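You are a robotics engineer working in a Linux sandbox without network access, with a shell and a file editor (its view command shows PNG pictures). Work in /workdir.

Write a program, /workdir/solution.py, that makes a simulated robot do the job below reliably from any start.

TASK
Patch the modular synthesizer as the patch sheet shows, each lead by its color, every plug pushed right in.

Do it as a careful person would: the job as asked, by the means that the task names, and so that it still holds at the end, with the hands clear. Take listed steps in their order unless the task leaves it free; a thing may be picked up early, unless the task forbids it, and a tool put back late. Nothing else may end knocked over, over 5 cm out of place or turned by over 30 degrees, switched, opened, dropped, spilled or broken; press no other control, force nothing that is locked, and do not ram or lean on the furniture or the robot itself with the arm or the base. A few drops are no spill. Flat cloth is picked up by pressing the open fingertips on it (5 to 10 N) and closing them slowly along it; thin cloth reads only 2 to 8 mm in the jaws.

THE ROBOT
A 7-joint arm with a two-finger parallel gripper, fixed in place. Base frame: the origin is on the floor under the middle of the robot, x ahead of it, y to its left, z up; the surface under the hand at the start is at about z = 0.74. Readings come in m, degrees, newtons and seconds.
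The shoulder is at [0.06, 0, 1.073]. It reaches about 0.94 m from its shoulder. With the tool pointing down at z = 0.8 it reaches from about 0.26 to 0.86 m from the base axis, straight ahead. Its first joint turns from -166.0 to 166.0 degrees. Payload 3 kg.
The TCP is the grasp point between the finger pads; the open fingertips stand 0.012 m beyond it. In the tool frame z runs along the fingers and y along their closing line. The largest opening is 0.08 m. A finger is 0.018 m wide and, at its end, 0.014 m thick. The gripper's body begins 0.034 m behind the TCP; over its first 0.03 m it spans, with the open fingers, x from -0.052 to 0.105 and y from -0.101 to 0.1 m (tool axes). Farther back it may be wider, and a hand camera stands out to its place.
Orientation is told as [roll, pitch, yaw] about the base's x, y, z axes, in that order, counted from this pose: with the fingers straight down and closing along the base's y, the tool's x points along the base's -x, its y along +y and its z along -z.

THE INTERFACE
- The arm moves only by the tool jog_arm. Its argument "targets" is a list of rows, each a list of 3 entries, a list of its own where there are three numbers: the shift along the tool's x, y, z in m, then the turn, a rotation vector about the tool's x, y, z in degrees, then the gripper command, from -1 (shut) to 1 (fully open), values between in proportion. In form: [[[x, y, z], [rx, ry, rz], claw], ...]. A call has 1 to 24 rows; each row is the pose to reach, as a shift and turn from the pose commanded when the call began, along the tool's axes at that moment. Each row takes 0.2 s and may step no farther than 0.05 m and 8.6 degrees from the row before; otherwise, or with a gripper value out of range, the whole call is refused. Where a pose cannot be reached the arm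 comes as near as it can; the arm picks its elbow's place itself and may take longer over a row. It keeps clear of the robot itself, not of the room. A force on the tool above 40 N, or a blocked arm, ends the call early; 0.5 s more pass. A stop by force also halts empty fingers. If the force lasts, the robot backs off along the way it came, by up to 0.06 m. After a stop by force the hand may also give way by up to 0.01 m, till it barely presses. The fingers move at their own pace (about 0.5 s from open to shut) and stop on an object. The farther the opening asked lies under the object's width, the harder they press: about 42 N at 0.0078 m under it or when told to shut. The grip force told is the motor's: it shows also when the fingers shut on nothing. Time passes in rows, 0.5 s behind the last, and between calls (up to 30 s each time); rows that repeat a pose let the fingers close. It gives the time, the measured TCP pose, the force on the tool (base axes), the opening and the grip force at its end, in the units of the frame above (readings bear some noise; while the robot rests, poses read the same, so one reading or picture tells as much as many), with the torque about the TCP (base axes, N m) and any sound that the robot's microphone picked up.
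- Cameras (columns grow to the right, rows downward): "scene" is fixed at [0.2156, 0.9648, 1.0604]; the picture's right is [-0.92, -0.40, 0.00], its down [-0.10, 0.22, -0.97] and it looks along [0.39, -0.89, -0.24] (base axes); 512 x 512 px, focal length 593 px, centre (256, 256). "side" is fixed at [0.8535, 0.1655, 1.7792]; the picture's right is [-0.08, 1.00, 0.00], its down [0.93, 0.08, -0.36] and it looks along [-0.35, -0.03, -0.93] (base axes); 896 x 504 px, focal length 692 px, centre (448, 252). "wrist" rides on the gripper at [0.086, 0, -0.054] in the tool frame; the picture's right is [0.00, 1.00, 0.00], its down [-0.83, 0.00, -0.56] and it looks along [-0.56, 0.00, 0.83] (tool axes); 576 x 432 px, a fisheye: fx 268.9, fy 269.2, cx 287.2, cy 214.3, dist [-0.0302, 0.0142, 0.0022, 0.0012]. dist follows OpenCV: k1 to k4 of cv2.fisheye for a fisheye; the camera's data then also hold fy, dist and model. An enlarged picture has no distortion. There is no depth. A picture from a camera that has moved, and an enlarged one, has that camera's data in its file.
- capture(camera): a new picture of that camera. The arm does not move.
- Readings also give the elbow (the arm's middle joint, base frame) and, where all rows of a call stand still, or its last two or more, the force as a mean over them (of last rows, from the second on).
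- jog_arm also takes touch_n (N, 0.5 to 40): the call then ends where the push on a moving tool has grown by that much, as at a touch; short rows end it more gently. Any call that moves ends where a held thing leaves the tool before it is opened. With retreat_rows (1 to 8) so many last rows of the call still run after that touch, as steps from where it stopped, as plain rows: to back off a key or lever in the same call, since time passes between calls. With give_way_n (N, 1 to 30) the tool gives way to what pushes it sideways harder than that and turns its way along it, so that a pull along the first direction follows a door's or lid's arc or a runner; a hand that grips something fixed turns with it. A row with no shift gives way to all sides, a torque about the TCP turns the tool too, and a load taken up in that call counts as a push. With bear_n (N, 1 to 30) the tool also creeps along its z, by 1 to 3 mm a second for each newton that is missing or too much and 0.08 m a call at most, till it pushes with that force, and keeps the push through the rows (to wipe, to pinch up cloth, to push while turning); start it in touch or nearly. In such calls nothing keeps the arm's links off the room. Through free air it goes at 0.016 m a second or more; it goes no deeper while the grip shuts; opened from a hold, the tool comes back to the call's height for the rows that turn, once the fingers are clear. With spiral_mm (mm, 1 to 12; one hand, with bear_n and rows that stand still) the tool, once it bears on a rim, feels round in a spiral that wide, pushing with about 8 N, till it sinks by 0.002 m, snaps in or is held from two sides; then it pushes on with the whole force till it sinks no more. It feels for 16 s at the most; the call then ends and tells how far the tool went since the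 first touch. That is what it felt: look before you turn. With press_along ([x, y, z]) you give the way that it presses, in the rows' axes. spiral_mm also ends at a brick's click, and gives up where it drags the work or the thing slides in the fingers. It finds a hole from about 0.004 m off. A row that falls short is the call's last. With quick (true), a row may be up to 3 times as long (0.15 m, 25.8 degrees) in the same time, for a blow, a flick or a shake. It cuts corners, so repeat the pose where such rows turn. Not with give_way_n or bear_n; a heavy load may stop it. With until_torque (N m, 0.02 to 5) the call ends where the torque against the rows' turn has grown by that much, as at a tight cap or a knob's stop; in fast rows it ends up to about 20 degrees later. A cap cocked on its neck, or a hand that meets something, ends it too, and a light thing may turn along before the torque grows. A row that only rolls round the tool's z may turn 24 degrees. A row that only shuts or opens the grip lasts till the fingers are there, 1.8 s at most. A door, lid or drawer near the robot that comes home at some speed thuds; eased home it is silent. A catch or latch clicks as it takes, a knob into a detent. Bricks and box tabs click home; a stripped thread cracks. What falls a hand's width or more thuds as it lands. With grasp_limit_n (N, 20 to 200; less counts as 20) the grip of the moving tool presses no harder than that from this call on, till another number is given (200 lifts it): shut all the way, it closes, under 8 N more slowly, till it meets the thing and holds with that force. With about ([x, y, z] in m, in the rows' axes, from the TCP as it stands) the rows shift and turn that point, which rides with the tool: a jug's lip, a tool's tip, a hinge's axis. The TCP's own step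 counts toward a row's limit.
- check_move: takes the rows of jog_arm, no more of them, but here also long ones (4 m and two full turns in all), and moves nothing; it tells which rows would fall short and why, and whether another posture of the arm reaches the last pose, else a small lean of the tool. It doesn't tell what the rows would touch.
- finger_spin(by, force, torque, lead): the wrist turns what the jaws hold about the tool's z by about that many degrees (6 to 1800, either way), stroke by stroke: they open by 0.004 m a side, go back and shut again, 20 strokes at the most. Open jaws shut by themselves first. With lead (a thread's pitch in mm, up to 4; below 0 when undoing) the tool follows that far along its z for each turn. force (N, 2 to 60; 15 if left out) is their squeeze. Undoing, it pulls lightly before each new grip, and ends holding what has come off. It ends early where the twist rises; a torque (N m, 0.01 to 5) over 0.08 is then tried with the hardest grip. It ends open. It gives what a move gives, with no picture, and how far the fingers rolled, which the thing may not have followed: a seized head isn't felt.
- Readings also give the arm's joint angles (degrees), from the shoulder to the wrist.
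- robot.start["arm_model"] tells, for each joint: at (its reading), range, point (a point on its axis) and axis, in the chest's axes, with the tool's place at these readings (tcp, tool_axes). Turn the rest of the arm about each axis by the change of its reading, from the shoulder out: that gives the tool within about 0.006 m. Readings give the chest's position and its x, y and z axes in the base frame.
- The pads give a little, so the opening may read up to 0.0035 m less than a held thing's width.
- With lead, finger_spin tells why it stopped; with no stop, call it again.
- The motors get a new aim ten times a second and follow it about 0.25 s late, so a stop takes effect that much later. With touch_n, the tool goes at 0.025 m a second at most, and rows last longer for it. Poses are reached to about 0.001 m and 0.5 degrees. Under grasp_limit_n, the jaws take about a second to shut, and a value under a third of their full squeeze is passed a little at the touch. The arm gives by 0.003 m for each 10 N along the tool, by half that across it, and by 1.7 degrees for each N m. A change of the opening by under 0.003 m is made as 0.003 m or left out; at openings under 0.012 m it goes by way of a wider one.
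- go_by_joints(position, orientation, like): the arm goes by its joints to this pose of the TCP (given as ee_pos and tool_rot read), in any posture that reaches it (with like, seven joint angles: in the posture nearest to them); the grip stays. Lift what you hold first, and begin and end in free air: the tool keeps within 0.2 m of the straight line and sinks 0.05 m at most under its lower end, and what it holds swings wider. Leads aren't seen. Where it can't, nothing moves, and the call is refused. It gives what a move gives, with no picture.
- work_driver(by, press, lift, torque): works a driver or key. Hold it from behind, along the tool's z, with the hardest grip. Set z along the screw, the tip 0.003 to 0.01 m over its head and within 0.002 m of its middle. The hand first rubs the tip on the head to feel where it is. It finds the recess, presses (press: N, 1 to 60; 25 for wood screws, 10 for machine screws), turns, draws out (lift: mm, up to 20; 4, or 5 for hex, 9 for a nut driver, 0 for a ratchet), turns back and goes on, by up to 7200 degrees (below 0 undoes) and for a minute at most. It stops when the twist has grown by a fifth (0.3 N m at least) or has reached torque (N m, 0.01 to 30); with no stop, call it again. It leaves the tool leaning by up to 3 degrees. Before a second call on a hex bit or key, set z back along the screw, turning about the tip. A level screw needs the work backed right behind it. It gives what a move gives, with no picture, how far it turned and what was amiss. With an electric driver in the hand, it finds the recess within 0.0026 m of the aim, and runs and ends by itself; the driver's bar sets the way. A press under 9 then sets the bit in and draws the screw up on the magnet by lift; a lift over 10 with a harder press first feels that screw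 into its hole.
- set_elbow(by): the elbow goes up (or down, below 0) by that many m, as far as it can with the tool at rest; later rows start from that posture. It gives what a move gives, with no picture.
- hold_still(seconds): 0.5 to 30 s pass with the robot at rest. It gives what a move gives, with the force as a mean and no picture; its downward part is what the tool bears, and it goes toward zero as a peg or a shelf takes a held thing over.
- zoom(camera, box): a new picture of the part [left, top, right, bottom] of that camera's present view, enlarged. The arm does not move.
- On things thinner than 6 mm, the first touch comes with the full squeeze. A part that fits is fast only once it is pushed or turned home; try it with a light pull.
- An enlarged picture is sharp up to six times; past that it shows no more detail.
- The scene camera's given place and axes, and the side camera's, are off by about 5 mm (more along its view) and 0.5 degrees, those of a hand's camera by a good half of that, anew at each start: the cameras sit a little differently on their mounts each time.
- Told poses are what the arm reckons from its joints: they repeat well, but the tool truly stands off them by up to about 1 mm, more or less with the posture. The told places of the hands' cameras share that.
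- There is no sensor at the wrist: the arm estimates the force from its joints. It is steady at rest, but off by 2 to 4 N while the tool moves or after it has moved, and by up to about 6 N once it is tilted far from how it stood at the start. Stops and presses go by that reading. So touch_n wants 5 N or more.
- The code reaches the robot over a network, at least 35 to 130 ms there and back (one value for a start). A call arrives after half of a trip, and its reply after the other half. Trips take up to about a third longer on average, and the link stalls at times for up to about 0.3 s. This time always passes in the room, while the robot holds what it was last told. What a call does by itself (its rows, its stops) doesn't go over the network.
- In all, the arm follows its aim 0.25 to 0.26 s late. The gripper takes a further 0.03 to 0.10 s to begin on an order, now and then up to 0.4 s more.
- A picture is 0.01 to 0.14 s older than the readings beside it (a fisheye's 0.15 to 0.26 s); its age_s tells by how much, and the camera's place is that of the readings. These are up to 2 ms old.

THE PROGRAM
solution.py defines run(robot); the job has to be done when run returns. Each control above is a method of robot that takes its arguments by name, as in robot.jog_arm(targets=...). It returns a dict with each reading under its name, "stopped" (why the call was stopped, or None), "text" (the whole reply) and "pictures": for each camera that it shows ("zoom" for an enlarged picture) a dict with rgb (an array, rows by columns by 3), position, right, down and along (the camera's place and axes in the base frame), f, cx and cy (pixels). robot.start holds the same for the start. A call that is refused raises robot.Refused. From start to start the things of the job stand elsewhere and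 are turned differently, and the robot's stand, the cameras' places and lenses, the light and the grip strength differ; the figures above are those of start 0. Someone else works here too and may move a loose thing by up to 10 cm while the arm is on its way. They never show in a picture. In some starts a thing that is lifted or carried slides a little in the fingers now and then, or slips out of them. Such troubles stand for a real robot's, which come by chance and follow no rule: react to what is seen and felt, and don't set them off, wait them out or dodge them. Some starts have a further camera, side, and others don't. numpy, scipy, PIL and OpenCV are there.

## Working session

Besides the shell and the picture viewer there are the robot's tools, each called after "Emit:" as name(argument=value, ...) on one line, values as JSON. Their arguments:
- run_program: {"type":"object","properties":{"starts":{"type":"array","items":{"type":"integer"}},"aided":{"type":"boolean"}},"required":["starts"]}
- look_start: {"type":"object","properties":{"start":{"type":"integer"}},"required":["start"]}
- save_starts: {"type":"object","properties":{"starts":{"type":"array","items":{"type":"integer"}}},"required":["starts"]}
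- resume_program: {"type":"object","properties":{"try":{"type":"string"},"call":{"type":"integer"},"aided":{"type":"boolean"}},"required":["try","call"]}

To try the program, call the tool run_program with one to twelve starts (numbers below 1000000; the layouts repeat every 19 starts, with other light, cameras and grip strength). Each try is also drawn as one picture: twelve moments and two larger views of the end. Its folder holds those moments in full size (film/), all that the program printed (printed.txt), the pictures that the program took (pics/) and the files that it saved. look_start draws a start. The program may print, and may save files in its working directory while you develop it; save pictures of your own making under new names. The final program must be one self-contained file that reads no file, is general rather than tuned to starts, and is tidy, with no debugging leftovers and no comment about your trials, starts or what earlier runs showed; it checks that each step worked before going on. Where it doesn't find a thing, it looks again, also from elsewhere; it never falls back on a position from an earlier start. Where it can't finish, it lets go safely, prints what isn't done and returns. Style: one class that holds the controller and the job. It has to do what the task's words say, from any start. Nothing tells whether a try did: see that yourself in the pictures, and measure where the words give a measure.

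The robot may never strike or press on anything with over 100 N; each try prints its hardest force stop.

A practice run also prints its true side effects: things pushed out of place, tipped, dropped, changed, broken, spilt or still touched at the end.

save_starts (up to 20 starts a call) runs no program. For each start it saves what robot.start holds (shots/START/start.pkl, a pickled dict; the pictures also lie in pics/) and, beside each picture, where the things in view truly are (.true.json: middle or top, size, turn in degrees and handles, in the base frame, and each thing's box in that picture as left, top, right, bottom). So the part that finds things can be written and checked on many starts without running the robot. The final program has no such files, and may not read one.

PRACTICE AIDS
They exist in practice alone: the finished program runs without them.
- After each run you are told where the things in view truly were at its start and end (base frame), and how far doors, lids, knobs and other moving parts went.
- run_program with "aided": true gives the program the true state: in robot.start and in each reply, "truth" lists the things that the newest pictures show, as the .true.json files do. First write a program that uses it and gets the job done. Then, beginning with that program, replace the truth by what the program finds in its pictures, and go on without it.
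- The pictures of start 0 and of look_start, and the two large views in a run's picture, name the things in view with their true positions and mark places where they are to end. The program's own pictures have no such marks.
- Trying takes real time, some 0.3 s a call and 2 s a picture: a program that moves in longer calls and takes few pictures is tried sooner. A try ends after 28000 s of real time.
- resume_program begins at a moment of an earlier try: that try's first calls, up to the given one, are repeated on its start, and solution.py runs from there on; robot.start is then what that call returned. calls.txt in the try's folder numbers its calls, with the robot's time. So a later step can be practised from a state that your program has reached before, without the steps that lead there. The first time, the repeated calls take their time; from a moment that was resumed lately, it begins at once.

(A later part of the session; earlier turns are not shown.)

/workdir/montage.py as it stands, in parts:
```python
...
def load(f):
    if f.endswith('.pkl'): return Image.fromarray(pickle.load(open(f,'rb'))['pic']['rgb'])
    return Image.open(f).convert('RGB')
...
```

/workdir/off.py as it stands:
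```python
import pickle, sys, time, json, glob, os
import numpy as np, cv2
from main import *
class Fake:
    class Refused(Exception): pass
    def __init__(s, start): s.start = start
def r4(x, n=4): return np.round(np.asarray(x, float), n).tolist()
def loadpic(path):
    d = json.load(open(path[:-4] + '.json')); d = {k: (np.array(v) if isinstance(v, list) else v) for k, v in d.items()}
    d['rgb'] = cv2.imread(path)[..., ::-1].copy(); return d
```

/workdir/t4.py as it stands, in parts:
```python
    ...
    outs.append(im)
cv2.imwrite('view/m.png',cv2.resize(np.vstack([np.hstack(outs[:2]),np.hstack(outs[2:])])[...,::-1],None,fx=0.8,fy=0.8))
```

Emit:
run_program(starts=[0,1,2,3,4,5,7,9,11,12,14,16], aided=true)

```text
start 0: the program ran to its end; ended at 34 s after 38 calls; force stops 0; side effects: none; picture: runs/010_start0/film.png
truly, at the start (base frame, m): yellow patch lead middle [0.513, 0.003, 0.743]; yellow patch plug middle [0.415, -0.041, 0.746], turned -56.0 degrees; yellow patch plug middle [0.436, -0.072, 0.746], turned -56.0 degrees; green patch lead middle [0.605, 0.535, 0.743]; green patch plug middle [0.498, 0.52, 0.746], turned -72.0 degrees; green patch plug middle [0.51, 0.484, 0.746], turned -72.0 degrees; red patch lead middle [0.657, -0.258, 0.743]; red patch plug middle [0.563, -0.205, 0.746], turned -109.0 degrees; red patch plug middle [0.55, -0.24, 0.746], turned -109.0 degrees; blue patch lead middle [0.521, 0.394, 0.743]; blue patch plug middle [0.415, 0.375, 0.746], turned -70.0 degrees; blue patch plug middle [0.428, 0.34, 0.746], turned -70.0 degrees; purple patch lead middle [0.529, -0.263, 0.743]; purple patch plug middle [0.42, -0.254, 0.746], turned -60.0 degrees; purple patch plug middle [0.439, -0.287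, 0.746], turned -60.0 degrees; modular synthesizer middle [0.587, 0.159, 0.77], turned -85.0 degrees
truly, at the end (base frame, m): yellow patch lead middle [0.513, 0.003, 0.743]; yellow patch plug middle [0.415, -0.041, 0.746], turned -56.0 degrees; yellow patch plug middle [0.436, -0.072, 0.746], turned -56.0 degrees; green patch lead middle [0.605, 0.535, 0.743]; green patch plug middle [0.498, 0.52, 0.746], turned -72.0 degrees; green patch plug middle [0.51, 0.484, 0.746], turned -72.0 degrees; red patch lead middle [0.657, -0.258, 0.743]; red patch plug middle [0.563, -0.205, 0.746], turned -109.0 degrees; red patch plug middle [0.55, -0.24, 0.746], turned -109.0 degrees; blue patch lead middle [0.521, 0.394, 0.743]; blue patch plug middle [0.415, 0.375, 0.746], turned -70.0 degrees; blue patch plug middle [0.428, 0.34, 0.746], turned -70.0 degrees; purple patch lead middle [0.529, -0.263, 0.743]; purple patch plug middle [0.42, -0.254, 0.746], turned -60.0 degrees; purple patch plug middle [0.439, -0.287, 0.746], turned -60.0 degrees; modular synthesizer middle [0.587, 0.159, 0.77], turned -85.0 degrees
[0.5864, 0.1596, 0.787, 0.0839] [0.4, -0.2, -3.5, 0.3, -1.4, -0.2]

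start 1: the program crashed; ended at 16 s after 20 calls; force stops 0; side effects: none; picture: runs/010_start1/film.png
truly, at the start (base frame, m): yellow patch lead middle [0.507, -0.213, 0.743]; yellow patch plug middle [0.401, -0.185, 0.746], turned -89.0 degrees; yellow patch plug middle [0.402, -0.223, 0.746], turned -89.0 degrees; green patch lead middle [0.632, 0.409, 0.743]; green patch plug middle [0.527, 0.386, 0.746], turned -68.0 degrees; green patch plug middle [0.541, 0.351, 0.746], turned -68.0 degrees; red patch lead middle [0.559, -0.339, 0.743]; red patch plug middle [0.458, -0.302, 0.746], turned -100.0 degrees; red patch plug middle [0.451, -0.339, 0.746], turned -100.0 degrees; blue patch lead middle [0.556, 0.323, 0.743]; blue patch plug middle [0.448, 0.321, 0.746], turned -79.0 degrees; blue patch plug middle [0.455, 0.283, 0.746], turned -79.0 degrees; purple patch lead middle [0.602, -0.411, 0.743]; purple patch plug middle [0.495, -0.421, 0.746], turned -74.0 degrees; purple patch plug middle [0.505, -0.458, 0.746], turned -74.0 degrees
truly, at the end (base frame, m): yellow patch lead middle [0.507, -0.213, 0.743]; yellow patch plug middle [0.401, -0.185, 0.746], turned -89.0 degrees; yellow patch plug middle [0.402, -0.223, 0.746], turned -89.0 degrees; green patch lead middle [0.632, 0.409, 0.743]; green patch plug middle [0.527, 0.386, 0.746], turned -68.0 degrees; green patch plug middle [0.541, 0.351, 0.746], turned -68.0 degrees; red patch lead middle [0.559, -0.339, 0.743]; red patch plug middle [0.458, -0.302, 0.746], turned -100.0 degrees; red patch plug middle [0.451, -0.339, 0.746], turned -100.0 degrees; blue patch lead middle [0.556, 0.323, 0.743]; blue patch plug middle [0.448, 0.321, 0.746], turned -79.0 degrees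; blue patch plug middle [0.455, 0.283, 0.746], turned -79.0 degrees; purple patch lead middle [0.602, -0.411, 0.743]; purple patch plug middle [0.495, -0.421, 0.746], turned -74.0 degrees; purple patch plug middle [0.505, -0.458, 0.746], turned -74.0 degrees; modular synthesizer middle [0.543, 0.014, 0.77], turned -97.0 degrees
Traceback (most recent call last):
  File "solution.py", line 238, in swing
    self.state = self.robot.go_by_joints(position=pose[0].tolist(), orientation=angles.tolist(),
                 ~~~~~~~~~~~~~~~~~~~~~~~^^^^^^^^^^^^^^^^^^^^^^^^^^^^^^^^^^^^^^^^^^^^^^^^^^^^^^^^
  File "solution.py", line 501, in g
    try: o = f(**kw)
             ~^^^^^^
Refused: it found no way there; nothing moved

The above exception was the direct cause of the following exception:

Traceback (most recent call last):
  File "solution.py", line 529, in run
    wide = s.calibrate()
  File "solution.py", line 474, in calibrate
    self.look_at(self.from_panel(-0.03, v), distance, self.case[3] + turn, pitch)
    ~~~~~~~~~~~~^^^^^^^^^^^^^^^^^^^^^^^^^^^^^^^^^^^^^^^^^^^^^^^^^^^^^^^^^^^^^^^^^
  File "solution.py", line 352, in look_at
    self.travel(pose, course[0])
    ~~~~~~~~~~~^^^^^^^^^^^^^^^^^
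  File "solution.py", line 281, in travel
    self.swing(*stop)
    ~~~~~~~~~~^^^^^^^
  File "solution.py", line 241, in swing
    raise self.Trouble(f"the arm refused a move: {refusal}") from refusal
<run_path>.Patcher.Trouble: the arm refused a move: it found no way there; nothing moved

start 2: the program ran to its end; ended at 31 s after 37 calls; force stops 0; side effects: none; picture: runs/010_start2/film.png
truly, at the start (base frame, m): yellow patch lead middle [0.593, 0.234, 0.743]; yellow patch plug middle [0.485, 0.24, 0.746], turned -57.0 degrees; yellow patch plug middle [0.506, 0.209, 0.746], turned -57.0 degrees; green patch lead middle [0.205, 0.673, 0.743]; green patch plug middle [0.099, 0.65, 0.746], turned -68.0 degrees; green patch plug middle [0.114, 0.615, 0.746], turned -68.0 degrees; red patch lead middle [0.757, 0.255, 0.743]; red patch plug middle [0.669, 0.193, 0.746], turned -45.0 degrees; red patch plug middle [0.696, 0.166, 0.746], turned -43.0 degrees; blue patch lead middle [0.411, 0.692, 0.743]; blue patch plug middle [0.309, 0.657, 0.746], turned -61.0 degrees; blue patch plug middle [0.327, 0.624, 0.746], turned -61.0 degrees; purple patch lead middle [0.856, 0.232, 0.743]; purple patch plug middle [0.799, 0.143, 0.746], turned -24.0 degrees; purple patch plug middle [0.828, 0.125, 0.746], turned -20.0 degrees; modular synthesizer middle [0.492, 0.445, 0.77], turned -51.0 degrees
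truly, at the end (base frame, m): yellow patch lead middle [0.593, 0.234, 0.743]; yellow patch plug middle [0.485, 0.24, 0.746], turned -57.0 degrees; yellow patch plug middle [0.506, 0.209, 0.746], turned -57.0 degrees; green patch lead middle [0.205, 0.673, 0.743]; green patch plug middle [0.099, 0.65, 0.746], turned -68.0 degrees; green patch plug middle [0.114, 0.615, 0.746], turned -68.0 degrees; red patch lead middle [0.757, 0.255, 0.743]; red patch plug middle [0.669, 0.193, 0.746], turned -45.0 degrees; red patch plug middle [0.696, 0.166, 0.746], turned -43.0 degrees; blue patch lead middle [0.411, 0.692, 0.743]; blue patch plug middle [0.309, 0.657, 0.746], turned -61.0 degrees; blue patch plug middle [0.327, 0.624, 0.746], turned -61.0 degrees; purple patch lead middle [0.856, 0.232, 0.743]; purple patch plug middle [0.799, 0.143, 0.746], turned -24.0 degrees; purple patch plug middle [0.828, 0.125, 0.746], turned -20.0 degrees; modular synthesizer middle [0.492, 0.445, 0.77], turned -51.0 degrees
[0.4927, 0.4454, 0.787, 0.6754] [0.9, 2.4, -3.1, -1.6, 0.9, -3.4]

start 3: the program ran to its end; ended at 40 s after 41 calls; force stops 0; side effects: none; picture: runs/010_start3/film.png
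truly, at the start (base frame, m): yellow patch lead middle [0.519, 0.175, 0.743]; yellow patch plug middle [0.444, 0.097, 0.746], turned -34.0 degrees; yellow patch plug middle [0.476, 0.075, 0.746], turned -34.0 degrees; green patch lead middle [0.244, 0.665, 0.744]; green patch plug middle [0.135, 0.659, 0.746], turned -78.0 degrees; green patch plug middle [0.145, 0.622, 0.746], turned -75.0 degrees; red patch lead middle [0.698, 0.203, 0.743]; red patch plug middle [0.63, 0.118, 0.746], turned -29.0 degrees; red patch plug middle [0.664, 0.1, 0.746], turned -29.0 degrees; blue patch lead middle [0.222, 0.607, 0.743]; blue patch plug middle [0.152, 0.525, 0.746], turned -32.0 degrees; blue patch plug middle [0.184, 0.504, 0.746], turned -31.0 degrees; purple patch lead middle [0.657, 0.057, 0.743]; purple patch plug middle [0.568, -0.009, 0.746], turned -30.0 degrees; purple patch plug middle [0.601, -0.028, 0.746], turned -30.0 degrees; modular synthesizer middle [0.411, 0.385, 0.77], turned -35.0 degrees
truly, at the end (base frame, m): yellow patch lead middle [0.519, 0.175, 0.743]; yellow patch plug middle [0.444, 0.097, 0.746], turned -34.0 degrees; yellow patch plug middle [0.476, 0.075, 0.746], turned -34.0 degrees; green patch lead middle [0.244, 0.665, 0.744]; green patch plug middle [0.135, 0.659, 0.746], turned -78.0 degrees; green patch plug middle [0.145, 0.622, 0.746], turned -75.0 degrees; red patch lead middle [0.698, 0.203, 0.743]; red patch plug middle [0.63, 0.118, 0.746], turned -29.0 degrees; red patch plug middle [0.664, 0.1, 0.746], turned -29.0 degrees; blue patch lead middle [0.222, 0.607, 0.743]; blue patch plug middle [0.152, 0.525, 0.746], turned -32.0 degrees; blue patch plug middle [0.184, 0.504, 0.746], turned -31.0 degrees; purple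 patch lead middle [0.657, 0.057, 0.743]; purple patch plug middle [0.568, -0.009, 0.746], turned -30.0 degrees; purple patch plug middle [0.601, -0.028, 0.746], turned -30.0 degrees; modular synthesizer middle [0.411, 0.385, 0.77], turned -35.0 degrees
[0.4103, 0.3844, 0.786, 0.957] [0.2, 2.0, 3.8, -2.6, 0.2, -1.0]

start 4: the program ran to its end; ended at 35 s after 38 calls; force stops 0; side effects: none; picture: runs/010_start4/film.png
truly, at the start (base frame, m): yellow patch lead middle [0.595, -0.097, 0.743]; yellow patch plug middle [0.492, -0.063, 0.746], turned -98.0 degrees; yellow patch plug middle [0.487, -0.1, 0.746], turned -98.0 degrees; green patch lead middle [0.472, 0.575, 0.743]; green patch plug middle [0.367, 0.598, 0.746], turned -92.0 degrees; green patch plug middle [0.365, 0.561, 0.746], turned -92.0 degrees; red patch lead middle [0.432, -0.15, 0.743]; red patch plug middle [0.338, -0.096, 0.746], turned -110.0 degrees; red patch plug middle [0.325, -0.131, 0.746], turned -110.0 degrees; blue patch lead middle [0.445, 0.346, 0.743]; blue patch plug middle [0.347, 0.391, 0.746], turned -105.0 degrees; blue patch plug middle [0.337, 0.354, 0.746], turned -105.0 degrees; purple patch lead middle [0.5, -0.246, 0.743]; purple patch plug middle [0.394, -0.263, 0.746], turned -71.0 degrees; purple patch plug middle [0.406, -0.299, 0.746], turned -71.0 degrees; modular synthesizer middle [0.542, 0.184, 0.77], turned -107.0 degrees
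truly, at the end (base frame, m): yellow patch lead middle [0.595, -0.097, 0.743]; yellow patch plug middle [0.492, -0.063, 0.746], turned -98.0 degrees; yellow patch plug middle [0.487, -0.1, 0.746], turned -98.0 degrees; green patch lead middle [0.472, 0.575, 0.743]; green patch plug middle [0.367, 0.598, 0.746], turned -92.0 degrees; green patch plug middle [0.365, 0.561, 0.746], turned -92.0 degrees; red patch lead middle [0.432, -0.15, 0.743]; red patch plug middle [0.338, -0.096, 0.746], turned -110.0 degrees; red patch plug middle [0.325, -0.131, 0.746], turned -110.0 degrees; blue patch lead middle [0.445, 0.346, 0.743]; blue patch plug middle [0.347, 0.391, 0.746], turned -105.0 degrees; blue patch plug middle [0.337, 0.354, 0.746], turned -105.0 degrees; purple patch lead middle [0.5, -0.246, 0.743]; purple patch plug middle [0.394, -0.263, 0.746], turned -71.0 degrees; purple patch plug middle [0.406, -0.299, 0.746], turned -71.0 degrees; modular synthesizer middle [0.542, 0.184, 0.77], turned -107.0 degrees
[0.541, 0.1835, 0.7864, -0.3025] [1.7, 0.4, 1.3, -3.1, 1.4, 2.0]

start 5: the program ran to its end; ended at 39 s after 40 calls; force stops 0; side effects: none; picture: runs/010_start5/film.png
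truly, at the start (base frame, m): yellow patch lead middle [0.466, 0.159, 0.743]; yellow patch plug middle [0.371, 0.107, 0.746], turned -51.0 degrees; yellow patch plug middle [0.395, 0.077, 0.746], turned -51.0 degrees; green patch lead middle [0.107, 0.693, 0.744]; green patch plug middle [0.009, 0.646, 0.746], turned -54.0 degrees; green patch plug middle [0.035, 0.614, 0.746], turned -56.0 degrees; red patch lead middle [0.616, 0.215, 0.743]; red patch plug middle [0.53, 0.15, 0.746], turned -43.0 degrees; red patch plug middle [0.558, 0.124, 0.746], turned -43.0 degrees; blue patch lead middle [0.064, 0.6, 0.743]; blue patch plug middle [-0.016, 0.527, 0.746], turned -37.0 degrees; blue patch plug middle [0.013, 0.503, 0.746], turned -37.0 degrees; purple patch lead middle [0.662, 0.156, 0.743]; purple patch plug middle [0.585, 0.081, 0.746], turned -36.0 degrees; purple patch plug middle [0.615, 0.059, 0.746], turned -36.0 degrees; modular synthesizer middle [0.279, 0.42, 0.77], turned -33.0 degrees
truly, at the end (base frame, m): yellow patch lead middle [0.466, 0.159, 0.743]; yellow patch plug middle [0.371, 0.107, 0.746], turned -51.0 degrees; yellow patch plug middle [0.395, 0.077, 0.746], turned -51.0 degrees; green patch lead middle [0.107, 0.693, 0.744]; green patch plug middle [0.009, 0.646, 0.746], turned -54.0 degrees; green patch plug middle [0.035, 0.614, 0.746], turned -56.0 degrees; red patch lead middle [0.616, 0.215, 0.743]; red patch plug middle [0.53, 0.15, 0.746], turned -43.0 degrees; red patch plug middle [0.558, 0.124, 0.746], turned -43.0 degrees; blue patch lead middle [0.064, 0.6, 0.743]; blue patch plug middle [-0.016, 0.527, 0.746], turned -37.0 degrees; blue patch plug middle [0.013, 0.503, 0.746], turned -37.0 degrees; purple patch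 lead middle [0.662, 0.156, 0.743]; purple patch plug middle [0.585, 0.081, 0.746], turned -36.0 degrees; purple patch plug middle [0.615, 0.059, 0.746], turned -36.0 degrees; modular synthesizer middle [0.279, 0.42, 0.77], turned -33.0 degrees
[0.278, 0.4204, 0.7876, 0.9994] [-2.2, 3.6, 4.7, 1.1, 3.1, -2.1]

start 7: the program ran to its end; ended at 29 s after 34 calls; force stops 0; side effects: none; picture: runs/010_start7/film.png
truly, at the start (base frame, m): yellow patch lead middle [0.671, -0.224, 0.743]; yellow patch plug middle [0.563, -0.22, 0.746], turned -82.0 degrees; yellow patch plug middle [0.568, -0.257, 0.746], turned -82.0 degrees; green patch lead middle [0.722, 0.382, 0.743]; green patch plug middle [0.616, 0.401, 0.746], turned -90.0 degrees; green patch plug middle [0.616, 0.363, 0.746], turned -90.0 degrees; red patch lead middle [0.67, -0.292, 0.743]; red patch plug middle [0.562, -0.296, 0.746], turned -78.0 degrees; red patch plug middle [0.57, -0.333, 0.746], turned -78.0 degrees; blue patch lead middle [0.668, 0.278, 0.743]; blue patch plug middle [0.568, 0.235, 0.746], turned -57.0 degrees; blue patch plug middle [0.588, 0.203, 0.746], turned -57.0 degrees; purple patch lead middle [0.785, -0.372, 0.743]; purple patch plug middle [0.68, -0.398, 0.746], turned -66.0 degrees; purple patch plug middle [0.696, -0.433, 0.746], turned -66.0 degrees
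truly, at the end (base frame, m): yellow patch lead middle [0.671, -0.224, 0.743]; yellow patch plug middle [0.563, -0.22, 0.746], turned -82.0 degrees; yellow patch plug middle [0.568, -0.257, 0.746], turned -82.0 degrees; green patch lead middle [0.722, 0.382, 0.743]; green patch plug middle [0.616, 0.401, 0.746], turned -90.0 degrees; green patch plug middle [0.616, 0.363, 0.746], turned -90.0 degrees; red patch lead middle [0.67, -0.292, 0.743]; red patch plug middle [0.562, -0.296, 0.746], turned -78.0 degrees; red patch plug middle [0.57, -0.333, 0.746], turned -78.0 degrees; blue patch lead middle [0.668, 0.278, 0.743]; blue patch plug middle [0.568, 0.235, 0.746], turned -57.0 degrees; blue patch plug middle [0.588, 0.203, 0.746], turned -57.0 degrees; purple patch lead middle [0.785, -0.372, 0.743]; purple patch plug middle [0.68, -0.398, 0.746], turned -66.0 degrees; purple patch plug middle [0.696, -0.433, 0.746], turned -66.0 degrees; modular synthesizer middle [0.78, 0.016, 0.77], turned -89.0 degrees
[0.7799, 0.0164, 0.7864, 0.0124] [0.5, -0.9, -4.5, -0.5, -0.4, 2.1]

start 9: the program ran to its end; ended at 33 s after 39 calls; force stops 0; side effects: none; picture: runs/010_start9/film.png
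truly, at the start (base frame, m): yellow patch lead middle [0.597, 0.228, 0.743]; yellow patch plug middle [0.518, 0.154, 0.746], turned -37.0 degrees; yellow patch plug middle [0.548, 0.131, 0.746], turned -37.0 degrees; green patch lead middle [0.194, 0.667, 0.744]; green patch plug middle [0.086, 0.648, 0.746], turned -71.0 degrees; green patch plug middle [0.102, 0.614, 0.746], turned -69.0 degrees; red patch lead middle [0.766, 0.178, 0.744]; red patch plug middle [0.658, 0.178, 0.746], turned -80.0 degrees; red patch plug middle [0.664, 0.14, 0.746], turned -77.0 degrees; blue patch lead middle [0.251, 0.66, 0.744]; blue patch plug middle [0.18, 0.578, 0.746], turned -32.0 degrees; blue patch plug middle [0.207, 0.561, 0.746], turned -33.0 degrees; purple patch lead middle [0.731, 0.118, 0.743]; purple patch plug middle [0.644, 0.052, 0.746], turned -43.0 degrees; purple patch plug middle [0.673, 0.028, 0.746], turned -43.0 degrees; modular synthesizer middle [0.412, 0.414, 0.77], turned -62.0 degrees
truly, at the end (base frame, m): yellow patch lead middle [0.597, 0.228, 0.743]; yellow patch plug middle [0.518, 0.154, 0.746], turned -37.0 degrees; yellow patch plug middle [0.548, 0.131, 0.746], turned -37.0 degrees; green patch lead middle [0.194, 0.667, 0.744]; green patch plug middle [0.086, 0.648, 0.746], turned -71.0 degrees; green patch plug middle [0.102, 0.614, 0.746], turned -69.0 degrees; red patch lead middle [0.766, 0.178, 0.744]; red patch plug middle [0.658, 0.178, 0.746], turned -80.0 degrees; red patch plug middle [0.664, 0.14, 0.746], turned -77.0 degrees; blue patch lead middle [0.251, 0.66, 0.744]; blue patch plug middle [0.18, 0.578, 0.746], turned -32.0 degrees; blue patch plug middle [0.207, 0.561, 0.746], turned -33.0 degrees; purple patch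 lead middle [0.731, 0.118, 0.743]; purple patch plug middle [0.644, 0.052, 0.746], turned -43.0 degrees; purple patch plug middle [0.673, 0.028, 0.746], turned -43.0 degrees; modular synthesizer middle [0.412, 0.414, 0.77], turned -62.0 degrees
[0.4127, 0.4129, 0.7859, 0.4958] [1.0, 1.6, 3.8, -0.7, 0.5, 2.5]

start 11: the program ran to its end; ended at 34 s after 38 calls; force stops 0; side effects: none; picture: runs/010_start11/film.png
truly, at the start (base frame, m): yellow patch lead middle [0.674, 0.4, 0.743]; yellow patch plug middle [0.61, 0.313, 0.746], turned -27.0 degrees; yellow patch plug middle [0.644, 0.296, 0.746], turned -27.0 degrees; green patch lead middle [0.282, 0.741, 0.743]; green patch plug middle [0.174, 0.741, 0.746], turned -80.0 degrees; green patch plug middle [0.181, 0.703, 0.746], turned -80.0 degrees; red patch lead middle [0.664, 0.225, 0.743]; red patch plug middle [0.556, 0.215, 0.746], turned -75.0 degrees; red patch plug middle [0.566, 0.179, 0.746], turned -75.0 degrees; blue patch lead middle [0.325, 0.633, 0.743]; blue patch plug middle [0.229, 0.582, 0.746], turned -52.0 degrees; blue patch plug middle [0.253, 0.552, 0.746], turned -52.0 degrees; purple patch lead middle [0.71, 0.133, 0.743]; purple patch plug middle [0.602, 0.128, 0.746], turned -77.0 degrees; purple patch plug middle [0.61, 0.091, 0.746], turned -77.0 degrees
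truly, at the end (base frame, m): yellow patch lead middle [0.674, 0.4, 0.743]; yellow patch plug middle [0.61, 0.313, 0.746], turned -27.0 degrees; yellow patch plug middle [0.644, 0.296, 0.746], turned -27.0 degrees; green patch lead middle [0.282, 0.741, 0.743]; green patch plug middle [0.174, 0.741, 0.746], turned -80.0 degrees; green patch plug middle [0.181, 0.703, 0.746], turned -80.0 degrees; red patch lead middle [0.664, 0.225, 0.743]; red patch plug middle [0.556, 0.215, 0.746], turned -75.0 degrees; red patch plug middle [0.566, 0.179, 0.746], turned -75.0 degrees; blue patch lead middle [0.325, 0.633, 0.743]; blue patch plug middle [0.229, 0.582, 0.746], turned -52.0 degrees; blue patch plug middle [0.253, 0.552, 0.746], turned -52.0 degrees; purple patch lead middle [0.71, 0.133, 0.743]; purple patch plug middle [0.602, 0.128, 0.746], turned -77.0 degrees; purple patch plug middle [0.61, 0.091, 0.746], turned -77.0 degrees; modular synthesizer middle [0.478, 0.546, 0.77], turned -53.0 degrees
[0.4777, 0.5467, 0.7864, 0.649] [-1.5, 0.5, -2.0, -5.1, -5.4, 1.7]

start 12: the program ran to its end; ended at 33 s after 36 calls; force stops 0; side effects: none; picture: runs/010_start12/film.png
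truly, at the start (base frame, m): yellow patch lead middle [0.692, 0.234, 0.743]; yellow patch plug middle [0.59, 0.201, 0.746], turned -62.0 degrees; yellow patch plug middle [0.607, 0.167, 0.746], turned -62.0 degrees; green patch lead middle [0.159, 0.773, 0.743]; green patch plug middle [0.108, 0.678, 0.746], turned -18.0 degrees; green patch plug middle [0.144, 0.666, 0.746], turned -18.0 degrees; red patch lead middle [0.768, 0.196, 0.743]; red patch plug middle [0.669, 0.152, 0.746], turned -55.0 degrees; red patch plug middle [0.692, 0.121, 0.746], turned -56.0 degrees; blue patch lead middle [0.251, 0.508, 0.743]; blue patch plug middle [0.183, 0.424, 0.746], turned -29.0 degrees; blue patch plug middle [0.216, 0.405, 0.746], turned -29.0 degrees; purple patch lead middle [0.687, 0.102, 0.743]; purple patch plug middle [0.604, 0.033, 0.746], turned -40.0 degrees; purple patch plug middle [0.633, 0.009, 0.746], turned -40.0 degrees
truly, at the end (base frame, m): yellow patch lead middle [0.692, 0.234, 0.743]; yellow patch plug middle [0.59, 0.201, 0.746], turned -62.0 degrees; yellow patch plug middle [0.607, 0.167, 0.746], turned -62.0 degrees; green patch lead middle [0.159, 0.773, 0.743]; green patch plug middle [0.108, 0.678, 0.746], turned -18.0 degrees; green patch plug middle [0.144, 0.666, 0.746], turned -18.0 degrees; red patch lead middle [0.768, 0.196, 0.743]; red patch plug middle [0.669, 0.152, 0.746], turned -55.0 degrees; red patch plug middle [0.692, 0.121, 0.746], turned -56.0 degrees; blue patch lead middle [0.251, 0.508, 0.743]; blue patch plug middle [0.183, 0.424, 0.746], turned -29.0 degrees; blue patch plug middle [0.216, 0.405, 0.746], turned -29.0 degrees; purple patch lead middle [0.687, 0.102, 0.743]; purple patch plug middle [0.604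, 0.033, 0.746], turned -40.0 degrees; purple patch plug middle [0.633, 0.009, 0.746], turned -40.0 degrees; modular synthesizer middle [0.418, 0.423, 0.77], turned -52.0 degrees
[0.4176, 0.4228, 0.7866, 0.6638] [-1.0, 0.0, 0.8, 1.0, -0.9, -3.1]

start 14: the program ran to its end; ended at 34 s after 38 calls; force stops 0; side effects: none; picture: runs/010_start14/film.png
truly, at the start (base frame, m): yellow patch lead middle [0.586, 0.302, 0.743]; yellow patch plug middle [0.483, 0.269, 0.746], turned -63.0 degrees; yellow patch plug middle [0.501, 0.236, 0.746], turned -63.0 degrees; green patch lead middle [-0.011, 0.712, 0.743]; green patch plug middle [-0.084, 0.633, 0.746], turned -33.0 degrees; green patch plug middle [-0.052, 0.612, 0.746], turned -33.0 degrees; red patch lead middle [0.405, 0.208, 0.743]; red patch plug middle [0.33, 0.13, 0.746], turned -34.0 degrees; red patch plug middle [0.361, 0.109, 0.746], turned -34.0 degrees; blue patch lead middle [0.069, 0.523, 0.743]; blue patch plug middle [0.06, 0.469, 0.746], turned -68.0 degrees; blue patch plug middle [0.074, 0.434, 0.746], turned -68.0 degrees; purple patch lead middle [0.573, 0.113, 0.743]; purple patch plug middle [0.47, 0.08, 0.746], turned -62.0 degrees; purple patch plug middle [0.488, 0.046, 0.746], turned -62.0 degrees; modular synthesizer middle [0.274, 0.422, 0.77], turned -45.0 degrees
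truly, at the end (base frame, m): yellow patch lead middle [0.586, 0.302, 0.743]; yellow patch plug middle [0.483, 0.269, 0.746], turned -63.0 degrees; yellow patch plug middle [0.501, 0.236, 0.746], turned -63.0 degrees; green patch lead middle [-0.011, 0.712, 0.743]; green patch plug middle [-0.084, 0.633, 0.746], turned -33.0 degrees; green patch plug middle [-0.052, 0.612, 0.746], turned -33.0 degrees; red patch lead middle [0.405, 0.208, 0.743]; red patch plug middle [0.33, 0.13, 0.746], turned -34.0 degrees; red patch plug middle [0.361, 0.109, 0.746], turned -34.0 degrees; blue patch lead middle [0.069, 0.523, 0.743]; blue patch plug middle [0.06, 0.469, 0.746], turned -68.0 degrees; blue patch plug middle [0.074, 0.434, 0.746], turned -68.0 degrees; purple patch lead middle [0.573, 0.113, 0.743]; purple patch plug middle [0.47, 0.08, 0.746], turned -62.0 degrees; purple patch plug middle [0.488, 0.046, 0.746], turned -62.0 degrees; modular synthesizer middle [0.274, 0.422, 0.77], turned -45.0 degrees
[0.2738, 0.4215, 0.7868, 0.7832] [-0.2, -2.3, -1.2, -1.3, -0.5, -0.9]

start 16: the program ran to its end; ended at 34 s after 39 calls; force stops 0; side effects: none; picture: runs/010_start16/film.png
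truly, at the start (base frame, m): yellow patch lead middle [0.642, 0.22, 0.743]; yellow patch plug middle [0.553, 0.159, 0.746], turned -46.0 degrees; yellow patch plug middle [0.579, 0.132, 0.746], turned -46.0 degrees; green patch lead middle [0.161, 0.628, 0.744]; green patch plug middle [0.068, 0.571, 0.746], turned -47.0 degrees; green patch plug middle [0.096, 0.543, 0.746], turned -49.0 degrees; red patch lead middle [0.564, 0.111, 0.743]; red patch plug middle [0.47, 0.067, 0.746], turned -17.0 degrees; red patch plug middle [0.507, 0.056, 0.746], turned -17.0 degrees; blue patch lead middle [0.154, 0.567, 0.743]; blue patch plug middle [0.108, 0.469, 0.746], turned -16.0 degrees; blue patch plug middle [0.144, 0.459, 0.746], turned -15.0 degrees; purple patch lead middle [0.723, 0.054, 0.743]; purple patch plug middle [0.625, 0.008, 0.746], turned -55.0 degrees; purple patch plug middle [0.647, -0.023, 0.746], turned -55.0 degrees; modular synthesizer middle [0.403, 0.361, 0.77], turned -65.0 degrees
truly, at the end (base frame, m): yellow patch lead middle [0.642, 0.22, 0.743]; yellow patch plug middle [0.553, 0.159, 0.746], turned -46.0 degrees; yellow patch plug middle [0.579, 0.132, 0.746], turned -46.0 degrees; green patch lead middle [0.161, 0.628, 0.744]; green patch plug middle [0.068, 0.571, 0.746], turned -47.0 degrees; green patch plug middle [0.096, 0.543, 0.746], turned -49.0 degrees; red patch lead middle [0.564, 0.111, 0.743]; red patch plug middle [0.47, 0.067, 0.746], turned -17.0 degrees; red patch plug middle [0.507, 0.056, 0.746], turned -17.0 degrees; blue patch lead middle [0.154, 0.567, 0.743]; blue patch plug middle [0.108, 0.469, 0.746], turned -16.0 degrees; blue patch plug middle [0.144, 0.459, 0.746], turned -15.0 degrees; purple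 patch lead middle [0.723, 0.054, 0.743]; purple patch plug middle [0.625, 0.008, 0.746], turned -55.0 degrees; purple patch plug middle [0.647, -0.023, 0.746], turned -55.0 degrees; modular synthesizer middle [0.403, 0.361, 0.77], turned -65.0 degrees
[0.4033, 0.3607, 0.7865, 0.437] [-2.0, 0.4, 1.7, -0.1, -3.8, 0.3]
```

```bash
cd /workdir && grep -v -e zoom -e capture runs/010_start1/log.txt | cut -c1-200; grep -h fit_panel runs/010_start*/log.txt | grep -v "\[[0-9]*\]," | cut -c1-60; cat > t8.py <<'E'
from off import *
T=[]
for f in sorted(glob.glob('runs/010_start*/survey.pkl')):
    d=pickle.load(open(f,'rb')); im=cv2.resize(d['sheetz']['rgb'][::-1,::-1],(480,480),interpolation=cv2.INTER_AREA).copy()
    cv2.putText(im,f.split('/')[1],(5,15),0,0.5,(255,255,0),1); T.append(im)
T.append(cv2.resize(d['sheet']['rgb'][::-1,::-1],(480,480)))
cv2.imwrite('view/m.png',np.vstack([np.hstack(T[k:k+4]) for k in range(0,12,4)])[...,::-1])
E
python3 t8.py
```

```text
guess_case (0.71, [0.541, 0.02, 0.787, -0.175]) cpu1.1
   [2] go_ t3.4 p[0.4656, 0.0337, 1.0154] r[-0.1, 5.7, -10.1] F[-0.1, -0.6, -0.7] op0.0799 q[0, -17, 4, 145, 3, 58, 12] 
guess_case (0.71, [0.541, 0.013, 0.787, -0.175]) cpu1.1
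fit_panel (14, [14], [0.5406, 0.0155, 0.7912, -0.1335], [0.0, 0.0, 0.0, 0.0, 0.0, 0.0]) cpu0.0
fit_panel (14, [14], [0.5406, 0.0155, 0.7913, -0.1335], [0.0, 0.0, 0.0, 0.0, 0.0, 0.0]) cpu0.0
   [5] go_ t7.2 p[0.4903, 0.0216, 1.0017] r[0.1, 17.3, -7.7] F[-0.5, -0.4, -0.3] op0.0799 q[-1, -5, 3, 133, 3, 69, 8] 
   [10] go_ t10.1 p[0.5123, 0.0928, 0.9249] r[0.0, 11.4, 32.6] F[0.2, 0.1, 1.3] op0.0799 q[5, 4, 8, 136, -6, 51, -16] 
   [15] go_ t13.7 p[0.493, -0.0517, 0.925] r[0.0, 11.6, -48.1] F[-0.4, 1.2, 0.8] op0.0799 q[-6, -1, -3, 142, 10, 48, 32] 
   [20] go_by_joints REFUSED it found no way there; nothing moved
fit_panel (54, [7, 7, 7, 6, 6, 7, 7, 7], [0.5864, 0.1596, 0.
fit_panel (54, [7, 7, 7, 6, 6, 7, 7, 7], [0.4777, 0.5467, 0.
fit_panel (54, [7, 7, 7, 6, 6, 7, 7, 7], [0.4176, 0.4228, 0.
fit_panel (54, [7, 7, 7, 6, 6, 7, 7, 7], [0.2738, 0.4215, 0.
fit_panel (54, [7, 7, 7, 6, 6, 7, 7, 7], [0.4033, 0.3607, 0.
fit_panel (54, [7, 7, 7, 6, 6, 7, 7, 7], [0.4927, 0.4454, 0.
fit_panel (54, [7, 7, 7, 6, 6, 7, 7, 7], [0.4103, 0.3844, 0.
fit_panel (54, [7, 7, 7, 6, 6, 7, 7, 7], [0.541, 0.1835, 0.7
fit_panel (54, [7, 7, 7, 6, 6, 7, 7, 7], [0.278, 0.4204, 0.7
fit_panel (54, [7, 7, 7, 6, 6, 7, 7, 7], [0.7799, 0.0164, 0.
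fit_panel (54, [7, 7, 7, 6, 6, 7, 7, 7], [0.4127, 0.4129, 0.
```

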